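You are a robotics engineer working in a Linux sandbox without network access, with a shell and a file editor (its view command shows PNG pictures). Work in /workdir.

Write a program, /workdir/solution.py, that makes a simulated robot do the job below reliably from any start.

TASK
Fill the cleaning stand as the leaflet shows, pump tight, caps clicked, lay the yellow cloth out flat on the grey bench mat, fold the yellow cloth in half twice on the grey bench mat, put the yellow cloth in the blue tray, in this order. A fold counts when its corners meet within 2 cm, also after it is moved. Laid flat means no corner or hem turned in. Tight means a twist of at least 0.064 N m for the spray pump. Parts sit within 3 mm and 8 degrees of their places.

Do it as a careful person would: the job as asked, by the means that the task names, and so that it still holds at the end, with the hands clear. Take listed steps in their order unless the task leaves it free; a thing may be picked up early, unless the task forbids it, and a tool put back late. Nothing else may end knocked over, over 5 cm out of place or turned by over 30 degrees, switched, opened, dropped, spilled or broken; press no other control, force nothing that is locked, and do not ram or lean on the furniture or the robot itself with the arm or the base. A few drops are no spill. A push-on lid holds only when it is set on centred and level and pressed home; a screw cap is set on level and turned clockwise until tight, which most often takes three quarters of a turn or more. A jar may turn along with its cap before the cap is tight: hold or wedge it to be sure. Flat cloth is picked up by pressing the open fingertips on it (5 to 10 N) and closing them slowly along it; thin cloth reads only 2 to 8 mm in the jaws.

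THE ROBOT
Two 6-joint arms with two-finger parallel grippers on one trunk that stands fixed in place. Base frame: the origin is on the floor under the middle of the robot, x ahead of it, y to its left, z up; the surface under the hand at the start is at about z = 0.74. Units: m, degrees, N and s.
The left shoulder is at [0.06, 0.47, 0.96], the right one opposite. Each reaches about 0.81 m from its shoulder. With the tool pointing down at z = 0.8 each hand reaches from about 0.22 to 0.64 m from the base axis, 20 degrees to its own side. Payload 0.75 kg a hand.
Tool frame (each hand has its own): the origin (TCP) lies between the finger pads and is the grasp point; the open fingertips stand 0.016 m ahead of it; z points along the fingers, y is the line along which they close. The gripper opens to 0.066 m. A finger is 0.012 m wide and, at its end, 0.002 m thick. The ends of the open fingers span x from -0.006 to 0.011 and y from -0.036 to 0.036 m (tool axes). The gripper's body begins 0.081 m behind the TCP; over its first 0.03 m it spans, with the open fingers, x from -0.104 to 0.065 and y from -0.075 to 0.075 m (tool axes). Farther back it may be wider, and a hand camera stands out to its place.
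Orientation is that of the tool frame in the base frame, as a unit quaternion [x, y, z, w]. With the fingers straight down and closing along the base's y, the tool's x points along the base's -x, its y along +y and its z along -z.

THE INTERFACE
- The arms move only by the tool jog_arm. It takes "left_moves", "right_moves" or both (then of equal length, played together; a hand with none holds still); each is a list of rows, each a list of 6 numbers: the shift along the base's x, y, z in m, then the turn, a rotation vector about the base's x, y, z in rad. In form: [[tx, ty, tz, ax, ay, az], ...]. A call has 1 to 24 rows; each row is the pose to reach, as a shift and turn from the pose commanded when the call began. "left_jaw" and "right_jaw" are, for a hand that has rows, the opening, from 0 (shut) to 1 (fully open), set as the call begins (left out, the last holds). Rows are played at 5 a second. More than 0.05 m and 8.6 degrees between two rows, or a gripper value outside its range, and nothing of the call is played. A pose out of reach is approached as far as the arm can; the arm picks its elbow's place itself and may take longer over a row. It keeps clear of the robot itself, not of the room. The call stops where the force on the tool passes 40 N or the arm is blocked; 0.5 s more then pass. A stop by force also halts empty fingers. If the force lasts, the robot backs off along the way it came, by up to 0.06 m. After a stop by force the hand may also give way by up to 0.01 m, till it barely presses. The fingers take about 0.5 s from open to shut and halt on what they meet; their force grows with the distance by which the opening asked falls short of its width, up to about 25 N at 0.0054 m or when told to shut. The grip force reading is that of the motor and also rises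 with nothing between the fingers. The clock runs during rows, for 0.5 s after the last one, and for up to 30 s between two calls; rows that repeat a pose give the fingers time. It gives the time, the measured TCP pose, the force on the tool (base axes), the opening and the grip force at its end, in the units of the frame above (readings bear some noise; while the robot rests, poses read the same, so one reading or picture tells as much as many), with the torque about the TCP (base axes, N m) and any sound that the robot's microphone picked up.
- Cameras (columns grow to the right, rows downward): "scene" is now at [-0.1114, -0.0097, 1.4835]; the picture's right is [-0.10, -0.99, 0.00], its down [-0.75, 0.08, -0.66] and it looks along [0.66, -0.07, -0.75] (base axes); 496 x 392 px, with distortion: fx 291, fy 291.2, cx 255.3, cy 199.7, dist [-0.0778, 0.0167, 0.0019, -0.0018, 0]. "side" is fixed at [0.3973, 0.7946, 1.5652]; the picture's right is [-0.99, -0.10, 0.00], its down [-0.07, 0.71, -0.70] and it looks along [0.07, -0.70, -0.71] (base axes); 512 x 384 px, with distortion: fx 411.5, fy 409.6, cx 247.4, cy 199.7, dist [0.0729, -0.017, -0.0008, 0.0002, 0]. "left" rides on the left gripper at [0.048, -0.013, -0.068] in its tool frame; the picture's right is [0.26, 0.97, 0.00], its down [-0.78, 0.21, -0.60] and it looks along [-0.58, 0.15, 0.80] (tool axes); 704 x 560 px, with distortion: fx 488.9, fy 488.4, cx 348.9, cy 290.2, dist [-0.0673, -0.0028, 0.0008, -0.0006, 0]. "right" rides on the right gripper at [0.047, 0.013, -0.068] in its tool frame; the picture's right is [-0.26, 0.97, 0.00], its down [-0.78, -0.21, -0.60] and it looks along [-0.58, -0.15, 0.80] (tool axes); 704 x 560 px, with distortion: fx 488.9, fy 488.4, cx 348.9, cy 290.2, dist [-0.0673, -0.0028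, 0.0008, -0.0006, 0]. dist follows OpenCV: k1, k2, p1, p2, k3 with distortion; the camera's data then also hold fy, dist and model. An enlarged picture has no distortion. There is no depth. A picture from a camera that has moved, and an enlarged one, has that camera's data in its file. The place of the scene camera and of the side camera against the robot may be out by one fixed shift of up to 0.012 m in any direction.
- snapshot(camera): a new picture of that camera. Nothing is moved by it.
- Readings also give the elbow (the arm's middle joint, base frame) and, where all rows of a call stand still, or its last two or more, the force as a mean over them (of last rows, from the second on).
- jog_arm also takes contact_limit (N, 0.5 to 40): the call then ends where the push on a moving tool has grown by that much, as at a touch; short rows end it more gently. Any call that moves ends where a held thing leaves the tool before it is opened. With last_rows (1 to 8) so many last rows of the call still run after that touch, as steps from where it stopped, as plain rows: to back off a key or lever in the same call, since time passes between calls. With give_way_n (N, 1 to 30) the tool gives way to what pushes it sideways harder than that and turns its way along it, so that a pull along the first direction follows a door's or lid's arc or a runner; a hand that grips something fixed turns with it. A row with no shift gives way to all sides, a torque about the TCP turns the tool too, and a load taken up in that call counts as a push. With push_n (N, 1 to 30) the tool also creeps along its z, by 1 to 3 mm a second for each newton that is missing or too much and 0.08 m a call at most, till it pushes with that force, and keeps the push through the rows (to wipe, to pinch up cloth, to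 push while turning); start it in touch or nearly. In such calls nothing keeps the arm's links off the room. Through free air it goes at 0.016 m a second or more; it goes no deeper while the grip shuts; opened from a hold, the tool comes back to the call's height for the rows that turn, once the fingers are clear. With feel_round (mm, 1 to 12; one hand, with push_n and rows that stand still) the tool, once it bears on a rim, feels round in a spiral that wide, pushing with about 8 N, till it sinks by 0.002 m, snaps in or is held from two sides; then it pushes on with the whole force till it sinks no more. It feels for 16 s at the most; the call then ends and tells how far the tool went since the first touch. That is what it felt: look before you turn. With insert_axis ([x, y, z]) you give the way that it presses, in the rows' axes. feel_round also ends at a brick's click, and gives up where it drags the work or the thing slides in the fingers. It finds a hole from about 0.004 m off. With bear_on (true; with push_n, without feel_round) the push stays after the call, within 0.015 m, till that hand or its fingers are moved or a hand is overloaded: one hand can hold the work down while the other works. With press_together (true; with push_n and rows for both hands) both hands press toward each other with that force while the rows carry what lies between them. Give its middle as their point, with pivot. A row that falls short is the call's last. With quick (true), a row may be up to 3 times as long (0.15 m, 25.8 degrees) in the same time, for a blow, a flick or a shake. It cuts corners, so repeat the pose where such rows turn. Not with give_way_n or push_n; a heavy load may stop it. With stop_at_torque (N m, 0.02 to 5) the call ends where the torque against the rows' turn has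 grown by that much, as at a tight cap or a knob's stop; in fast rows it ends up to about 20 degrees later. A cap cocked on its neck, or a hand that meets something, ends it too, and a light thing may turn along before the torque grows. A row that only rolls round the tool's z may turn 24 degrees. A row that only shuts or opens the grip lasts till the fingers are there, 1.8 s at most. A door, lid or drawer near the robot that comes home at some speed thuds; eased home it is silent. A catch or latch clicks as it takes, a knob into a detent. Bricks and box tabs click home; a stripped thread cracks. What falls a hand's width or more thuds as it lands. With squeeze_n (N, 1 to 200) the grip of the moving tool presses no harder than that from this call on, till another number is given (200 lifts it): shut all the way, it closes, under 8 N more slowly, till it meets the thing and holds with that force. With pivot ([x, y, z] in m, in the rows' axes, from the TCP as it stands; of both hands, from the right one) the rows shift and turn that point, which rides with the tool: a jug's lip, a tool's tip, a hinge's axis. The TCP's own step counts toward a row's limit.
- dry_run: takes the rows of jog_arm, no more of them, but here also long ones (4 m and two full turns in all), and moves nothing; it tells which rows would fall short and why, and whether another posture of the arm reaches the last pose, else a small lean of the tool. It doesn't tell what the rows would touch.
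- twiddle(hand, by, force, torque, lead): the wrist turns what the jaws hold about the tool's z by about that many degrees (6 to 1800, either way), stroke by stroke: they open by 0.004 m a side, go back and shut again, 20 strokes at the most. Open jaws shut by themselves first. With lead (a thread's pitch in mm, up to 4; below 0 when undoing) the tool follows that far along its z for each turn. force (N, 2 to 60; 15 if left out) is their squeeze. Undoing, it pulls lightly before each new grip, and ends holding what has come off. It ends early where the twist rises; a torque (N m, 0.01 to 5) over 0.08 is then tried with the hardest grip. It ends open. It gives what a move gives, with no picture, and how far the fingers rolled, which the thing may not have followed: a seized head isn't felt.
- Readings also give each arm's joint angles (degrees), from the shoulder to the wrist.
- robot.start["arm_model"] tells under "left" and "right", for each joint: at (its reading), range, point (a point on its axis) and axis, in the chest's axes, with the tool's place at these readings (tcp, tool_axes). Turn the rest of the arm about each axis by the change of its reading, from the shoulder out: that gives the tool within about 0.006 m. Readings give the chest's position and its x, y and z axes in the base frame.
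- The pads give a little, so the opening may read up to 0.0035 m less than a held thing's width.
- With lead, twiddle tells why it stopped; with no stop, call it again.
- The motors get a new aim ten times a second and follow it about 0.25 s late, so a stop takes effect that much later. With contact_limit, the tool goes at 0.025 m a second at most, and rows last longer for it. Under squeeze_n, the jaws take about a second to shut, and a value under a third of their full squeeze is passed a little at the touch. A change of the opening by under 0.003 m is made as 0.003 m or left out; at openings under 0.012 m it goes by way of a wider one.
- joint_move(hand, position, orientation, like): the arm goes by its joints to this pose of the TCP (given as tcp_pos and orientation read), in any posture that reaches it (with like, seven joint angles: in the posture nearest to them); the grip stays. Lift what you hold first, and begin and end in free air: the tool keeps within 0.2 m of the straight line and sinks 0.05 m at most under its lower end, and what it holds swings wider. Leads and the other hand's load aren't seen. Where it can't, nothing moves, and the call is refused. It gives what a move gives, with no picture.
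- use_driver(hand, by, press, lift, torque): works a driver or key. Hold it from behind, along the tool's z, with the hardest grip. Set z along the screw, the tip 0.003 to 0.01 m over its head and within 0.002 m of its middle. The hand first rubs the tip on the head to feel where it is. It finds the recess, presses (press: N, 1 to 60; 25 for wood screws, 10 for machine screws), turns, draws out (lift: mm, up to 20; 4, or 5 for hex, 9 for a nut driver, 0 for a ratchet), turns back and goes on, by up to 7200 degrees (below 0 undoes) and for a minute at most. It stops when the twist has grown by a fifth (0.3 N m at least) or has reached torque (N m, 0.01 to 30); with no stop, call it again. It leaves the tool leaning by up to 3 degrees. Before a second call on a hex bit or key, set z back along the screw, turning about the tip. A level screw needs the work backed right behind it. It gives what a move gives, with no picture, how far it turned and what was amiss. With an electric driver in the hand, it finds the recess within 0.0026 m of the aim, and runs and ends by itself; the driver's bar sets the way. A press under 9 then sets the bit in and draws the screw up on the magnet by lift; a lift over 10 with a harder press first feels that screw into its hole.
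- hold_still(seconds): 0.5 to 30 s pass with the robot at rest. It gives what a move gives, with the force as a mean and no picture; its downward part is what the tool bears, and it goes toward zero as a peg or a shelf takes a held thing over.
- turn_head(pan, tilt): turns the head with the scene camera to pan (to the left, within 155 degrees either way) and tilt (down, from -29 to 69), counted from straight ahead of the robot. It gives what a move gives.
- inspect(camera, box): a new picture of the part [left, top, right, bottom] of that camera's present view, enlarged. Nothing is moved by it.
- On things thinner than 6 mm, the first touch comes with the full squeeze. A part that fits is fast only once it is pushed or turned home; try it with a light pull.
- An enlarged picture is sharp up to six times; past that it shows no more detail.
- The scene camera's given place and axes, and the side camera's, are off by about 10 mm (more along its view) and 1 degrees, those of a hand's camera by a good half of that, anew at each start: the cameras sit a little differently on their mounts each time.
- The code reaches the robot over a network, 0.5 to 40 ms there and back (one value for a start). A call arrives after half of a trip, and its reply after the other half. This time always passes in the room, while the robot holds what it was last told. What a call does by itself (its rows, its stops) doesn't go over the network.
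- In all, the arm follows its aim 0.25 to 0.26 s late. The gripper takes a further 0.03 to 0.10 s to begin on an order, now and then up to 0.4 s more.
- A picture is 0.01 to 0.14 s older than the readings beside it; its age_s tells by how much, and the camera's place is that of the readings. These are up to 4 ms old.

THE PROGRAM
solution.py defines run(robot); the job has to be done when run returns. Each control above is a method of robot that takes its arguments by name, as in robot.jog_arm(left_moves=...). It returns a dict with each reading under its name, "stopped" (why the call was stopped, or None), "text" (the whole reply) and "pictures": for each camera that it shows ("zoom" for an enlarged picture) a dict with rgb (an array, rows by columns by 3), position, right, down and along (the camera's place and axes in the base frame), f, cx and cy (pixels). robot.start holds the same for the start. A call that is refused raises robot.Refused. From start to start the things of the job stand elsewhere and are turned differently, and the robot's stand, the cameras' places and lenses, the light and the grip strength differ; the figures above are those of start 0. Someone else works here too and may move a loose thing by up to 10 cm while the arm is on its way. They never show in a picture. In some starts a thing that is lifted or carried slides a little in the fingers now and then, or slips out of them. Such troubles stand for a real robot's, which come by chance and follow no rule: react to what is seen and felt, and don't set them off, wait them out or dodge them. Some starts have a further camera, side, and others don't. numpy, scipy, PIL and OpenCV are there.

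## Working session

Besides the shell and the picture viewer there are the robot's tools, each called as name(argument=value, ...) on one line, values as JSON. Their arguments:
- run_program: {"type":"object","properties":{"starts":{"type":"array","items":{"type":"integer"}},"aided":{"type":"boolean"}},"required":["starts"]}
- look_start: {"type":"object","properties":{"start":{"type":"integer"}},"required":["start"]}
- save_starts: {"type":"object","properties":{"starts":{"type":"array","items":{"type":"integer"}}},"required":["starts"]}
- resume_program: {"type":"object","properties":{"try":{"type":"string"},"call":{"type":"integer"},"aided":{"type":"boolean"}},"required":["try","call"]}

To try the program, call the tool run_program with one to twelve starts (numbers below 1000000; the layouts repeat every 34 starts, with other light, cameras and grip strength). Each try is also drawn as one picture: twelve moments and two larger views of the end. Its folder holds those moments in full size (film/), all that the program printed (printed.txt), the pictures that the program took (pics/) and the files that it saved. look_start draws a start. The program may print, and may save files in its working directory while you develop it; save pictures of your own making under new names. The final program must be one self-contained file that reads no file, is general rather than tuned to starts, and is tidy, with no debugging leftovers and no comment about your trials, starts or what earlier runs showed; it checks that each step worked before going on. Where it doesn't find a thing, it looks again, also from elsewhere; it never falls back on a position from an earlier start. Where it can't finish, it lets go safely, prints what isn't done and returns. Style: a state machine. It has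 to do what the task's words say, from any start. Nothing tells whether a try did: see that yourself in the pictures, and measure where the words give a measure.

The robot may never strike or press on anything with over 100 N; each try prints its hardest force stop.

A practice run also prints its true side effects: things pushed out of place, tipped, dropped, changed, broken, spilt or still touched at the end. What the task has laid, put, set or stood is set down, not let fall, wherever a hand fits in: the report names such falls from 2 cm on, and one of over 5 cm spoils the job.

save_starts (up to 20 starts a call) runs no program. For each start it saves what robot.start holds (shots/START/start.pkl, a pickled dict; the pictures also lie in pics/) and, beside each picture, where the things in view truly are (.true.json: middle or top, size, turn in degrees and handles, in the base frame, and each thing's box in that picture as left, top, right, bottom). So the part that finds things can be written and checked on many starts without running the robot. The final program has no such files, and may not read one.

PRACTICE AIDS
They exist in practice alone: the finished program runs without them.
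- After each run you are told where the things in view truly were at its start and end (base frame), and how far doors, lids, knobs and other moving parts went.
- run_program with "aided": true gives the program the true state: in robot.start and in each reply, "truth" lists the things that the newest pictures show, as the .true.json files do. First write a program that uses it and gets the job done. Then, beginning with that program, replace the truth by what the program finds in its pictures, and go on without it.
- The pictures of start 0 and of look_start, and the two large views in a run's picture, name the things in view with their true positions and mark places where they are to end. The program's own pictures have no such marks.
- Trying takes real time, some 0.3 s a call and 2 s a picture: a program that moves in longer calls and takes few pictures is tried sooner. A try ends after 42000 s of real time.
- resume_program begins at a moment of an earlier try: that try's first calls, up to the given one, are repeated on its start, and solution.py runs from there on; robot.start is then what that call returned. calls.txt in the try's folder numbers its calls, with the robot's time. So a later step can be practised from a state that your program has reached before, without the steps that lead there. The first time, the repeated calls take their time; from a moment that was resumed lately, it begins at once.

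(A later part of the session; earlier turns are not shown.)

run_program(starts=[1,2,7], aided=true)

```text
start 1: the program ran to its end; ended at 41 s after 61 calls; force stops 0; side effects: none; picture: runs/005_start1/film.png
truly, at the start (base frame, m): spray bottle middle [0.298, 0.083, 0.781], turned 149.0 degrees; swab tube middle [0.404, 0.227, 0.778], turned 73.0 degrees; dust blower middle [0.46, 0.429, 0.799], turned 62.0 degrees; dust brush middle [0.304, 0.318, 0.799], turned -71.0 degrees; spray pump middle [0.467, 0.322, 0.753], turned 69.0 degrees; blue cap middle [0.326, 0.399, 0.751], turned 64.0 degrees; green cap middle [0.377, 0.146, 0.748], turned -76.0 degrees; yellow cloth middle [0.427, -0.018, 0.76], its own corners [[0.426, 0.074, 0.743], [0.462, -0.027, 0.743], [0.49, -0.16, 0.743], [0.318, 0.014, 0.743]], 33% lying open; grey bench mat top [0.595, 0.03, 0.74], turned -90.0 degrees; care tray top [0.445, -0.282, 0.744], turned -90.0 degrees; blue tray middle [0.445, -0.282, 0.751], turned -90.0 degrees; drilled block middle [0.314, 0.29, 0.772], turned -71.0 degrees; leaflet middle [0.731, 0.169, 0.873], turned -92.0 degrees
truly, at the end (base frame, m): spray bottle middle [0.298, 0.083, 0.781], turned 149.0 degrees; swab tube middle [0.404, 0.227, 0.778], turned 73.0 degrees; dust blower middle [0.46, 0.429, 0.799], turned 62.0 degrees; dust brush middle [0.304, 0.318, 0.799], turned -71.0 degrees; spray pump middle [0.467, 0.322, 0.753], turned 69.0 degrees; blue cap middle [0.326, 0.399, 0.751], turned 64.0 degrees; green cap middle [0.377, 0.146, 0.748], turned -76.0 degrees; yellow cloth middle [0.427, -0.018, 0.76], its own corners [[0.426, 0.074, 0.743], [0.462, -0.027, 0.743], [0.49, -0.16, 0.743], [0.318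, 0.014, 0.743]], 33% lying open; grey bench mat top [0.595, 0.03, 0.74], turned -90.0 degrees; care tray top [0.445, -0.282, 0.744], turned -90.0 degrees; drilled block middle [0.314, 0.29, 0.772], turned -71.0 degrees; blue tray middle [0.445, -0.282, 0.751], turned -90.0 degrees; glass back middle [0.45, 0.645, 0.753], turned -90.0 degrees; large parts board middle [0.464, 0.645, 0.746], turned -90.0 degrees; phone frame middle [0.345, 0.645, 0.756], turned -90.0 degrees; ribbon cable middle [0.607, 0.645, 0.751], turned -90.0 degrees
Sun Dec 27 23:52:21 2026
 2 t 4.0 p [0.2225 0.5504 1.0471] err mm [ 2.5  0.4 -2.9] deg [-0.5  0.7  0. ] F [9.4, 3.1, 4.5] T [0.08, -0.17, 0.01] w 0.0659 0.2
 2 t 4.0 p [ 0.252  -0.4493  1.0465] err mm [ 2.   0.7 -3.5] deg [-0.1  0.6 -0.2] F [7.5, 2.1, 2.3] T [0.08, -0.33, 0.01] w 0.0659 0.1
Sun Dec 27 23:54:41 2026 140.10105633735657

start 2: the program ran to its end; ended at 43 s after 61 calls; force stops 0; side effects: none; picture: runs/005_start2/film.png
truly, at the start (base frame, m): spray bottle middle [0.359, 0.212, 0.781], turned 93.0 degrees; swab tube middle [0.382, -0.088, 0.778], turned -113.0 degrees; dust blower middle [0.312, 0.133, 0.799], turned -133.0 degrees; dust brush middle [0.429, 0.113, 0.799], turned -80.0 degrees; spray pump middle [0.325, 0.288, 0.753], turned 158.0 degrees; blue cap middle [0.378, -0.043, 0.751], turned -100.0 degrees; green cap middle [0.427, 0.266, 0.748], turned 80.0 degrees; yellow cloth middle [0.484, -0.208, 0.758], its own corners [[0.451, -0.119, 0.743], [0.521, -0.189, 0.743], [0.607, -0.284, 0.765], [0.352, -0.252, 0.743]], 37% lying open; grey bench mat top [0.595, -0.12, 0.74], turned -90.0 degrees; care tray top [0.445, -0.432, 0.744], turned -90.0 degrees; drilled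 block middle [0.434, 0.083, 0.772], turned -80.0 degrees; leaflet middle [0.713, 0.092, 0.873], turned -77.0 degrees; blue tray middle [0.445, -0.432, 0.751], turned -90.0 degrees; phone frame middle [0.345, 0.495, 0.756], turned -90.0 degrees
truly, at the end (base frame, m): spray bottle middle [0.359, 0.212, 0.781], turned 93.0 degrees; swab tube middle [0.382, -0.088, 0.778], turned -113.0 degrees; dust blower middle [0.312, 0.133, 0.799], turned -133.0 degrees; dust brush middle [0.429, 0.113, 0.799], turned -80.0 degrees; spray pump middle [0.325, 0.288, 0.753], turned 158.0 degrees; blue cap middle [0.378, -0.043, 0.751], turned -100.0 degrees; green cap middle [0.427, 0.266, 0.748], turned 80.0 degrees; yellow cloth middle [0.484, -0.208, 0.758], its own corners [[0.451, -0.119, 0.743], [0.521, -0.189, 0.743], [0.607, -0.284, 0.765], [0.352, -0.252, 0.743]], 37% lying open; grey bench mat top [0.595, -0.12, 0.74], turned -90.0 degrees; care tray top [0.445, -0.432, 0.744], turned -90.0 degrees; phone frame middle [0.345, 0.495, 0.756], turned -90.0 degrees; glass back middle [0.45, 0.495, 0.753], turned -90.0 degrees; large parts board middle [0.464, 0.495, 0.746], turned -90.0 degrees; phone battery middle [0.545, 0.545, 0.754], turned -90.0 degrees; ribbon cable middle [0.607, 0.495, 0.751], turned -90.0 degrees; blue tray middle [0.445, -0.432, 0.751], turned -90.0 degrees
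Sun Dec 27 23:52:21 2026
 2 t 4.0 p [0.2231 0.5504 1.0472] err mm [ 3.1  0.4 -2.8] deg [-0.3  0.6  0. ] F [8.2, 3.2, 3.9] T [0.06, -0.28, 0.07] w 0.0661 0.1
 2 t 4.0 p [ 0.2514 -0.4492  1.0468] err mm [ 1.4  0.8 -3.2] deg [-0.2  1.3 -0.2] F [7.9, 2.4, 4.6] T [-0.03, 0.25, 0.0] w 0.0661 0.1
Sun Dec 27 23:54:41 2026 140.08059334754944

start 7: the program ran to its end; ended at 44 s after 61 calls; force stops 0; side effects: none; picture: runs/005_start7/film.png
truly, at the start (base frame, m): spray bottle middle [0.441, 0.205, 0.781], turned -61.0 degrees; swab tube middle [0.547, -0.084, 0.778], turned 45.0 degrees; dust blower middle [0.318, 0.243, 0.799], turned 152.0 degrees; dust brush middle [0.303, 0.165, 0.799], turned -86.0 degrees; spray pump middle [0.419, 0.037, 0.753], turned -131.0 degrees; blue cap middle [0.425, -0.055, 0.751], turned -88.0 degrees; green cap middle [0.342, 0.001, 0.748], turned -79.0 degrees; yellow cloth middle [0.525, -0.199, 0.759], its own corners [[0.479, -0.112, 0.743], [0.561, -0.195, 0.743], [0.65, -0.286, 0.743], [0.405, -0.24, 0.743]], 36% lying open; grey bench mat top [0.595, -0.12, 0.74], turned -90.0 degrees; care tray top [0.445, -0.432, 0.744], turned -90.0 degrees; drilled block middle [0.305, 0.135, 0.772], turned -86.0 degrees; blue tray middle [0.445, -0.432, 0.751], turned -90.0 degrees; phone frame middle [0.345, 0.495, 0.756], turned -90.0 degrees
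truly, at the end (base frame, m): spray bottle middle [0.441, 0.205, 0.781], turned -61.0 degrees; swab tube middle [0.547, -0.084, 0.778], turned 45.0 degrees; dust blower middle [0.318, 0.243, 0.799], turned 152.0 degrees; dust brush middle [0.303, 0.165, 0.799], turned -86.0 degrees; spray pump middle [0.419, 0.037, 0.753], turned -131.0 degrees; blue cap middle [0.425, -0.055, 0.751], turned -88.0 degrees; green cap middle [0.342, 0.001, 0.748], turned -79.0 degrees; yellow cloth middle [0.525, -0.199, 0.759], its own corners [[0.479, -0.112, 0.743], [0.561, -0.195, 0.743], [0.65, -0.286, 0.743], [0.405, -0.24, 0.743]], 36% lying open; grey bench mat top [0.595, -0.12, 0.74], turned -90.0 degrees; care tray top [0.445, -0.432, 0.744], turned -90.0 degrees; phone frame middle [0.345, 0.495, 0.756], turned -90.0 degrees; glass back middle [0.45, 0.495, 0.753], turned -90.0 degrees; large parts board middle [0.464, 0.495, 0.746], turned -90.0 degrees; phone battery middle [0.545, 0.545, 0.754], turned -90.0 degrees; ribbon cable middle [0.607, 0.495, 0.751], turned -90.0 degrees; blue tray middle [0.445, -0.432, 0.751], turned -90.0 degrees
Sun Dec 27 23:52:21 2026
 2 t 3.8 p [0.2223 0.5511 1.0478] err mm [ 2.3  1.1 -2.2] deg [-0.3  0.7 -0.1] F [8.8, 3.0, 3.6] T [0.25, -0.29, 0.02] w 0.0659 0.1
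 2 t 3.8 p [ 0.2524 -0.4492  1.0466] err mm [ 2.4  0.8 -3.4] deg [-0.1  0.7  0. ] F [9.5, 1.0, 3.8] T [0.11, -0.3, 0.01] w 0.0659 0.1
Sun Dec 27 23:54:45 2026 143.83646392822266
```

```bash
cd /workdir; ls runs; for r in runs/00[567]*; do cat $r/printed.txt | cut -c1-170; done
```

```text
003_start0
004_start0
005_start1
005_start2
005_start7
Sun Dec 27 23:52:21 2026
 2 t 4.0 p [0.2225 0.5504 1.0471] err mm [ 2.5  0.4 -2.9] deg [-0.5  0.7  0. ] F [9.4, 3.1, 4.5] T [0.08, -0.17, 0.01] w 0.0659 0.2
 2 t 4.0 p [ 0.252  -0.4493  1.0465] err mm [ 2.   0.7 -3.5] deg [-0.1  0.6 -0.2] F [7.5, 2.1, 2.3] T [0.08, -0.33, 0.01] w 0.0659 0.1
Sun Dec 27 23:54:41 2026 140.10105633735657
Sun Dec 27 23:52:21 2026
 2 t 4.0 p [0.2231 0.5504 1.0472] err mm [ 3.1  0.4 -2.8] deg [-0.3  0.6  0. ] F [8.2, 3.2, 3.9] T [0.06, -0.28, 0.07] w 0.0661 0.1
 2 t 4.0 p [ 0.2514 -0.4492  1.0468] err mm [ 1.4  0.8 -3.2] deg [-0.2  1.3 -0.2] F [7.9, 2.4, 4.6] T [-0.03, 0.25, 0.0] w 0.0661 0.1
Sun Dec 27 23:54:41 2026 140.08059334754944
Sun Dec 27 23:52:21 2026
 2 t 3.8 p [0.2223 0.5511 1.0478] err mm [ 2.3  1.1 -2.2] deg [-0.3  0.7 -0.1] F [8.8, 3.0, 3.6] T [0.25, -0.29, 0.02] w 0.0659 0.1
 2 t 3.8 p [ 0.2524 -0.4492  1.0466] err mm [ 2.4  0.8 -3.4] deg [-0.1  0.7  0. ] F [9.5, 1.0, 3.8] T [0.11, -0.3, 0.01] w 0.0659 0.1
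Sun Dec 27 23:54:45 2026 143.83646392822266
```

```bash
cd /workdir/dev
python3 - <<'E'
s=open('sfm.py').read()
s=s.replace("""    es=[e for n,e in L[1:] if e['pics']]
""","""    es=[e for n,e in L[1:] if e['pics']]
    if 'rgb' in list(es[0]['pics'].values())[0]: return L,[(e,e['pics'][h]['rgb'][...,::-1].copy(),e['pics'][h]) for e in es if h in e['pics']]
""")
s=s.replace("if len(t)<4","if len(t)<3")
open('sfm.py','w').write(s)
s=open('fit1.py').read()
s=s.replace("if not ex: print(np.c_[r,np.degrees(Q),np.degrees(Q-QC)][-14:])","if not ex and len(sys.argv)>3: print(np.c_[r,np.degrees(Q),np.degrees(Q-QC)])")
s=s.replace("for ex in ([],[0,1],[0,1,8],[2,3,4,5,6,7],list(range(9,15)),list(range(15))):","for ex in ([],[0,1,8],[2,3,4,5,6,7],list(range(9))):")
open('fit1.py','w').write(s)
E
for s in 1 2 7; do for h in left right; do python3 sfm.py ../runs/005_start$s $h; python3 fit1.py ../runs/005_start$s $h $([ $s$h = 1left ] && echo v) | tail -n +4; done; done
```

```text
points 1122 obs 6709 median 0.18178997025642998 per cam [397 360 333 406 369 421 400 264 390 167 390 364 283 379 385 313 435 270]
[] rms [0.19 0.36 0.17 0.06 0.05 0.07] 
 G [ 1.58 -2.77 -1.41] [12.83 12.97 -1.78 31.2 ] dq [ 0.   -0.09 -0.39  4.59 -1.7   2.38] cam [ 5.18  3.31 -3.61] [0.03 0.09 0.07] ex []
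[[  -0.05    0.32   -0.18    0.      0.05   -0.04  -22.18    9.3    86.02   -7.77   65.27  -41.     -0.09   -0.1     0.89    0.1     0.29   -0.09]
 [   0.3    -0.1    -0.06   -0.1    -0.05    0.06  -24.54   19.92   68.49    1.49   88.33  -28.34   -0.01    0.16    0.55   -0.18   -0.17   -0.66]
 [   0.27   -0.27   -0.31   -0.07   -0.02    0.16  -30.72  -14.36  107.76    3.     74.78    8.04    0.58    1.21   -0.56   -0.19    0.93    0.16]
 [   0.22   -0.42   -0.02    0.04   -0.01   -0.05  -41.14   22.24   64.92    4.77   85.71  -65.69    0.05    0.35    0.63   -0.01   -0.36    0.31]
 [  -0.03    0.03   -0.1     0.02    0.04    0.02  -66.58   11.1    91.75   25.63   63.08 -116.07    0.11    2.13    0.07   -0.39   -0.01    0.25]
 [  -0.28   -0.81   -0.02    0.06   -0.03    0.      1.31   -8.99  118.16  -38.33   52.14   29.61   -0.7    -0.59    1.04    0.58   -0.48   -0.76]
 [  -0.38    0.51   -0.1     0.05   -0.01   -0.18  -38.48   14.42   85.75   -0.1    45.91  -90.45    0.5    -0.28    1.39   -0.72   -0.26    1.05]
 [  -0.07    0.35    0.13   -0.03    0.01    0.01  -30.15   14.86   94.72  -21.23   41.03  -69.13   -0.37    1.24    0.28    0.38   -0.27   -0.55]
 [   0.15   -0.42    0.08   -0.12   -0.04    0.03  -39.95    7.99   88.23   15.32   71.2   -47.74    0.29    1.99    0.44   -0.5    -0.04   -0.02]
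 [  -0.21    0.39    0.2     0.02   -0.01    0.06   -6.01   21.29   65.49    4.73   98.64   58.32    0.      0.11    1.     -0.46   -0.45   -0.41]
 [   0.05    0.46    0.      0.04    0.06   -0.07  -25.46   21.92   65.98   -2.04   86.83    3.64    0.27   -0.06    0.53    0.      0.07    0.37]
 [  -0.2     0.19   -0.35    0.     -0.07   -0.02  -47.32   15.39   75.06    3.74   84.58  -60.87    0.18    2.19   -0.17   -0.02    0.07    0.3 ]
 [  -0.17   -0.07    0.09    0.03   -0.03    0.03  -38.53   28.3    66.39    0.24   86.1   -47.5    -0.32    0.04    1.03    0.29   -0.41   -0.44]
 [   0.03   -0.11    0.      0.09    0.1    -0.06  -41.25   23.64   75.76    0.37   52.54  -86.86    0.06    2.31    0.28   -0.39    0.28    0.42]
 [   0.22   -0.15    0.15   -0.      0.11    0.02  -34.62   18.53   73.82   -0.49   80.01  -21.78    0.14    2.55    0.79   -0.44   -0.39    0.06]
 [   0.03   -0.33   -0.05    0.05   -0.09   -0.1   -35.45   16.12   76.43    0.65   84.75  -45.75   -0.07    2.06   -0.08    0.17   -0.26    0.33]
 [   0.03   -0.02    0.41   -0.14    0.03    0.05  -31.96  -15.67  110.34   23.74   67.74   12.42   -0.24    1.24   -0.25   -0.3     0.75   -0.31]
 [   0.09    0.46    0.11    0.02   -0.01   -0.02   -7.77   17.81   72.58    1.87   87.55   26.79   -0.25    0.08    0.79    0.45   -0.33   -0.01]]
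[0, 1, 8] rms [0.19 0.35 0.19 0.06 0.05 0.07] 
 G [ 1.6  -2.73 -1.42] [12.78 12.94 -2.38 31.86] dq [ 0.   -0.06 -0.39  4.6  -1.73  2.38] cam [ 5.26  3.25 -3.55] [0.03 0.11 0.07] ex [0.43 0.48 0.05]
[2, 3, 4, 5, 6, 7] rms [0.17 0.34 0.22 0.05 0.05 0.04] 
 G [ 1.57 -2.74 -1.4 ] [12.75 12.93 -1.77 30.47] dq [ 0.   -0.1  -0.42  4.58 -1.68  2.38] cam [ 5.08  3.27 -3.49] [0.03 0.1  0.07] ex [ 9.96  1.52  4.84 13.17  2.58 18.68]
[0, 1, 2, 3, 4, 5, 6, 7, 8] rms [0.18 0.33 0.22 0.05 0.05 0.04] 
 G [ 1.59 -2.72 -1.41] [12.76 12.91 -2.11 30.96] dq [ 0.   -0.07 -0.42  4.59 -1.69  2.38] cam [ 5.14  3.25 -3.48] [0.04 0.11 0.07] ex [ 0.21  0.28  9.64  1.3   3.68 13.7   1.89 18.28  0.01]
points 899 obs 6374 median 0.1709351515651823 per cam [354 286 291 181 427 376 293 365 369 387 405 373 406 240 367 300 233 427]
[] rms [0.18 0.12 0.17 0.04 0.07 0.05] 
 G [-0.47 -1.86  0.15] [ 6.28  2.5  -0.88 17.07] dq [ 0.   -0.07 -0.44 -2.13 -1.34 -0.24] cam [ 3.56  4.76 -3.04] [-0.32  0.33 -0.08] ex []
[0, 1, 8] rms [0.17 0.13 0.18 0.04 0.06 0.05] 
 G [-0.46 -1.87  0.15] [ 6.59  2.75 -1.02 17.08] dq [ 0.   -0.02 -0.51 -2.13 -1.37 -0.24] cam [ 3.53  4.71 -2.83] [-0.32  0.32 -0.08] ex [-0.46  0.64  0.1 ]
[2, 3, 4, 5, 6, 7] rms [0.19 0.13 0.15 0.03 0.06 0.05] 
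 G [-0.52 -1.81  0.18] [ 5.98  2.16 -1.65 16.63] dq [ 0.   -0.05 -0.43 -2.11 -1.28 -0.27] cam [ 3.52  4.61 -2.8 ] [-0.3   0.32 -0.08] ex [-1.11 -0.47  2.18 11.77  5.71 11.07]
[0, 1, 2, 3, 4, 5, 6, 7, 8] rms [0.18 0.13 0.16 0.03 0.06 0.05] 
 G [-0.52 -1.82  0.17] [ 6.36  2.45 -1.89 16.76] dq [ 0.    0.01 -0.52 -2.12 -1.29 -0.26] cam [ 3.5   4.57 -2.58] [-0.3   0.32 -0.08] ex [-0.55  0.81 -1.24 -0.76  1.91 11.74  4.53 10.89  0.02]
points 1204 obs 7451 median 0.22208209448692112 per cam [366 489 375 320 389 464 422 431 181 464 461 404 284 304 192 302 526 442]
[] rms [0.33 0.28 0.27 0.06 0.07 0.05] 
 G [-2.87  0.49 -0.29] [ -8.04 -21.43  11.73  -0.44] dq [ 0.   -0.28 -0.44 -5.02  0.01  0.86] cam [-0.72 -4.89 -0.54] [-0.16 -0.3   0.14] ex []
[0, 1, 8] rms [0.33 0.28 0.26 0.05 0.07 0.05] 
 G [-2.86  0.51 -0.3 ] [ -7.9  -21.62  11.27  -0.14] dq [-0.   -0.25 -0.49 -5.01 -0.01  0.86] cam [-0.75 -4.94 -0.26] [-0.15 -0.28  0.14] ex [0.23 1.1  0.05]
[2, 3, 4, 5, 6, 7] rms [0.26 0.25 0.27 0.04 0.05 0.04] 
 G [-2.78  0.6  -0.27] [ -7.95 -21.08  10.42  -1.35] dq [ 0.   -0.22 -0.39 -5.01 -0.07  0.85] cam [-0.92 -4.78 -0.32] [-0.17 -0.28  0.14] ex [12.78  5.26  7.63 19.1   7.03 12.58]
[0, 1, 2, 3, 4, 5, 6, 7, 8] rms [0.25 0.25 0.26 0.04 0.05 0.04] 
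 G [-2.76  0.63 -0.27] [ -8.02 -21.14   9.83  -0.91] dq [-0.   -0.2  -0.39 -5.01 -0.11  0.85] cam [-0.89 -4.83 -0.13] [-0.16 -0.26  0.14] ex [ 0.49  0.7  11.72  5.89  8.45 19.88  5.77 11.55  0.1 ]
points 884 obs 5806 median 0.19025416283479807 per cam [232 285 257 414 391 314 239 325 394 317 350 326 388 187 198 389 184 236]
[] rms [0.21 0.25 0.29 0.05 0.04 0.05] 
 G [-0.44  0.81  0.86] [-15.75  -4.37  -3.2   -3.51] dq [ 0.   -0.   -0.13  0.44  1.48 -1.57] cam [ 1.66  3.47 -2.29] [-0.79 -0.13 -0.15] ex []
[0, 1, 8] rms [0.2  0.24 0.28 0.05 0.04 0.04] 
 G [-0.44  0.79  0.86] [-15.78  -4.51  -2.96  -3.59] dq [ 0.   -0.03 -0.07  0.43  1.39 -1.56] cam [ 1.72  3.49 -2.42] [-0.79 -0.13 -0.15] ex [-0.24 -1.17  0.29]
[2, 3, 4, 5, 6, 7] rms [0.21 0.26 0.28 0.05 0.03 0.04] 
 G [-0.49  0.86  0.86] [-15.69  -4.53  -4.29  -3.83] dq [ 0.    0.04 -0.1   0.44  1.47 -1.56] cam [ 1.55  3.4  -1.94] [-0.79 -0.13 -0.15] ex [ 2.    0.4   0.33 10.41 -0.1   1.83]
[0, 1, 2, 3, 4, 5, 6, 7, 8] rms [0.2  0.26 0.28 0.05 0.03 0.04] 
 G [-0.48  0.84  0.85] [-15.73  -4.59  -4.06  -3.74] dq [ 0.    0.02 -0.05  0.43  1.39 -1.56] cam [ 1.63  3.43 -2.09] [-0.79 -0.13 -0.15] ex [-0.12 -0.88  1.19  0.51  0.25  9.68 -1.23  1.39  0.27]
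points 1175 obs 6974 median 0.19090726796494542 per cam [330 494 396 323 405 450 353 415 185 529 405 415 293 315 124 285 472 410]
[] rms [0.21 0.19 0.2  0.04 0.05 0.05] 
 G [ 1.82 -0.6  -0.06] [  7.48  13.58 -13.53  -8.12] dq [0.   0.01 0.46 3.57 0.37 0.3 ] cam [-1.43  2.37 10.4 ] [ 0.15 -0.72 -0.02] ex []
[0, 1, 8] rms [0.2  0.2  0.19 0.04 0.05 0.05] 
 G [ 1.82 -0.6  -0.06] [  7.67  13.41 -13.74  -8.04] dq [0.   0.04 0.41 3.57 0.38 0.3 ] cam [-1.5   2.34 10.63] [ 0.16 -0.71 -0.01] ex [ 0.01  0.89 -0.03]
[2, 3, 4, 5, 6, 7] rms [0.17 0.21 0.19 0.03 0.05 0.04] 
 G [ 1.83 -0.57 -0.05] [  7.61  13.41 -14.18  -7.63] dq [0.   0.09 0.47 3.57 0.36 0.29] cam [-1.47  2.32 10.61] [ 0.15 -0.72 -0.01] ex [ 2.35 -1.23 -3.5   6.33 -0.43  6.01]
[0, 1, 2, 3, 4, 5, 6, 7, 8] rms [0.17 0.22 0.19 0.03 0.05 0.04] 
 G [ 1.83 -0.56 -0.05] [  7.68  13.34 -14.3   -7.55] dq [0.   0.1  0.44 3.57 0.38 0.29] cam [-1.5   2.29 10.71] [ 0.16 -0.72 -0.01] ex [ 0.1   0.61  2.42 -1.26 -3.47  6.26 -0.78  5.93 -0.07]
points 794 obs 5122 median 0.17393416698737385 per cam [174 247 232 373 351 279 202 251 341 299 316 334 370 157 186 355 183 170]
[] rms [0.2  0.33 0.25 0.03 0.05 0.02] 
 G [-0.45  0.23  1.43] [-13.89 -12.72   0.28 -17.93] dq [-0.   -0.71  0.1   0.12  1.59 -2.38] cam [ 0.95 -2.1   2.75] [-0.76 -0.42 -0.11] ex []
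[0, 1, 8] rms [0.21 0.32 0.26 0.02 0.03 0.03] 
 G [-0.48  0.25  1.43] [-14.36 -13.18   0.23 -18.12] dq [-0.   -0.75  0.21  0.12  1.62 -2.39] cam [ 1.05 -2.04  2.45] [-0.76 -0.42 -0.11] ex [ 0.42 -1.04 -0.15]
[2, 3, 4, 5, 6, 7] rms [0.17 0.29 0.24 0.04 0.05 0.03] 
 G [-0.45  0.25  1.43] [-13.91 -12.39   0.21 -17.43] dq [-0.   -0.68  0.11  0.13  1.58 -2.39] cam [ 0.92 -2.1   2.74] [-0.77 -0.42 -0.11] ex [-3.51 -2.75 -3.28 -0.4  -5.81 -2.83]
[0, 1, 2, 3, 4, 5, 6, 7, 8] rms [0.18 0.29 0.25 0.03 0.04 0.03] 
 G [-0.48  0.26  1.44] [-14.43 -12.85   0.05 -17.45] dq [ 0.   -0.71  0.24  0.12  1.6  -2.4 ] cam [ 1.05 -2.03  2.37] [-0.77 -0.41 -0.11] ex [ 0.5  -1.38 -4.   -2.77 -4.05  0.65 -4.65 -3.04 -0.09]
```

```bash
cd /workdir/dev
python3 - <<'E'
from sfm import *
D=[]
for s in (1,2,7):
    L=pickle.load(open(f'../runs/005_start{s}/log.pkl','rb'))
    for h in SH:
        prev=None
        for n,e in L[3:]:
            if n!='jog_arm': continue
            j=np.array(e[h+'_joint angles']); q=ik(h,np.array(e[h+'_tcp_pos']),Rot.from_quat(e[h+'_orientation']).as_matrix())
            qc=ik(h,*e['cmd'][h])
            if prev is not None:
                p0,R0=prev; p1,R1=e['cmd'][h]; w=Rot.from_matrix(R1@R0.T).as_rotvec()
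                qb=ik(h,p0+(p1-p0)*0.7,Rot.from_rotvec(w*0.7).as_matrix()@R0)
                D.append((s,h,q,qc,np.degrees(qc-qb),np.degrees(qc-ik(h,p0,R0))))
            elif s==1: print(h,j,np.degrees(q))
            prev=e['cmd'][h]
def feats(h,q):
    pe=L1*np.sin(q[1]); pw=pe+L2*np.sin(q[1]+q[2]); p,R=fk(h,q); u=np.array([np.cos(q[0]),np.sin(q[0]),0]); return pe,pw,(p-SH[h])@u
for i in range(6):
    A=[];y=[];tag=[]
    for s,h,q,qc,dl,dt in D:
        if abs(dl[i])<1 or np.sign(dl[i])!=np.sign(dt[i]): continue
        pe,pw,pt=feats(h,q); sg=np.sign(dl[i]); J=jac(h,q)
        g={0:0,1:(pw+pt)/2,2:(pw+pt)/2-pe}.get(i,-J[2,i])
        A.append([1,g,sg,sg*abs(g)]); y.append(np.degrees(q-qc)[i]); tag.append((s,h))
    A=np.array(A);y=np.array(y); x=np.linalg.lstsq(A,y,rcond=1e-6)[0]; r=y-A@x
    print(i,len(y),x,'rms',r.std(),'g range',A[:,1].min(),A[:,1].max())
    print('   ',[ (k[0],k[1][0],round(float(np.mean(y[m])),2),round(float(np.mean(-y[m]*A[m,2]+(A[m,:2]@x[:2])*A[m,2])),2)) for k in sorted(set(tag)) for m in [np.array([t==k for t in tag])]])
E
```

```text
left [22.1 -1.9  0.  97.3  7.8 65.3 40.9] [-22.22   9.33  85.98  -7.67  65.32 -41.06]
right [ 40.7  -4.4   0.  112.7  14.   40.8 -38.4] [ 40.65   6.82 101.46  14.09  40.87 -38.48]
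0 91 [-0.    0.   -0.26  0.  ] rms 0.270373747268193 g range 0.0 0.0
    [(1, 'l', 0.01, 0.28), (1, 'r', -0.04, 0.19), (2, 'l', 0.04, 0.33), (2, 'r', -0.08, 0.3), (7, 'l', -0.02, 0.28), (7, 'r', -0.02, 0.15)]
1 84 [-0.16  3.03 -0.46 -1.44] rms 0.23578700459400787 g range 0.20908679326098645 0.5115203757615985
    [(1, 'l', 1.01, 1.04), (1, 'r', 0.66, 0.94), (2, 'l', 0.77, 0.92), (2, 'r', 0.8, 0.88), (7, 'l', 0.94, 0.94), (7, 'r', 0.86, 1.14)]
2 82 [ 0.38  0.01 -0.87  0.94] rms 0.322035261388652 g range 0.2899689138689653 0.3541506652092238
    [(1, 'l', 0.36, 0.49), (1, 'r', 0.55, 0.49), (2, 'l', 0.33, 0.56), (2, 'r', 0.32, 0.53), (7, 'l', 0.45, 0.59), (7, 'r', 0.37, 0.73)]
3 79 [ 0.02  1.65 -0.32 -0.56] rms 0.24355083567764255 g range -0.1333500562974919 0.12412762354079486
    [(1, 'l', -0.13, 0.38), (1, 'r', -0.01, 0.37), (2, 'l', 0.09, 0.4), (2, 'r', 0.02, 0.34), (7, 'l', -0.14, 0.35), (7, 'r', 0.02, 0.26)]
4 86 [-0.07  1.75 -0.39  0.73] rms 0.3015859366106397 g range -0.01896732725167674 0.11899069128156825
    [(1, 'l', -0.03, 0.33), (1, 'r', -0.05, 0.31), (2, 'l', 0.1, 0.34), (2, 'r', 0.1, 0.26), (7, 'l', -0.12, 0.48), (7, 'r', 0.09, 0.37)]
5 96 [-0.02  0.   -0.29 -0.  ] rms 0.378364909201674 g range -2.7755575615628914e-17 1.3877787807814457e-17
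    [(1, 'l', 0.01, 0.34), (1, 'r', -0.07, 0.29), (2, 'l', -0.06, 0.35), (2, 'r', -0.03, 0.29), (7, 'l', -0.05, 0.32), (7, 'r', 0.06, 0.16)]
```

```bash
cd /workdir/dev
python3 - <<'E'
from sfm import *
from mont import mont
o=[]
for s,h in ((1,'left'),(7,'left'),(7,'right')):
    L,V=load(f'../runs/005_start{s}',h)
    m=np.max([v[1] for v in V[:6]],0); o.append((255*(m/255.)**0.6).astype(np.uint8))
cv2.imwrite('../out/m.png',mont(o,3,600))
E
```

```text
(no output)
```

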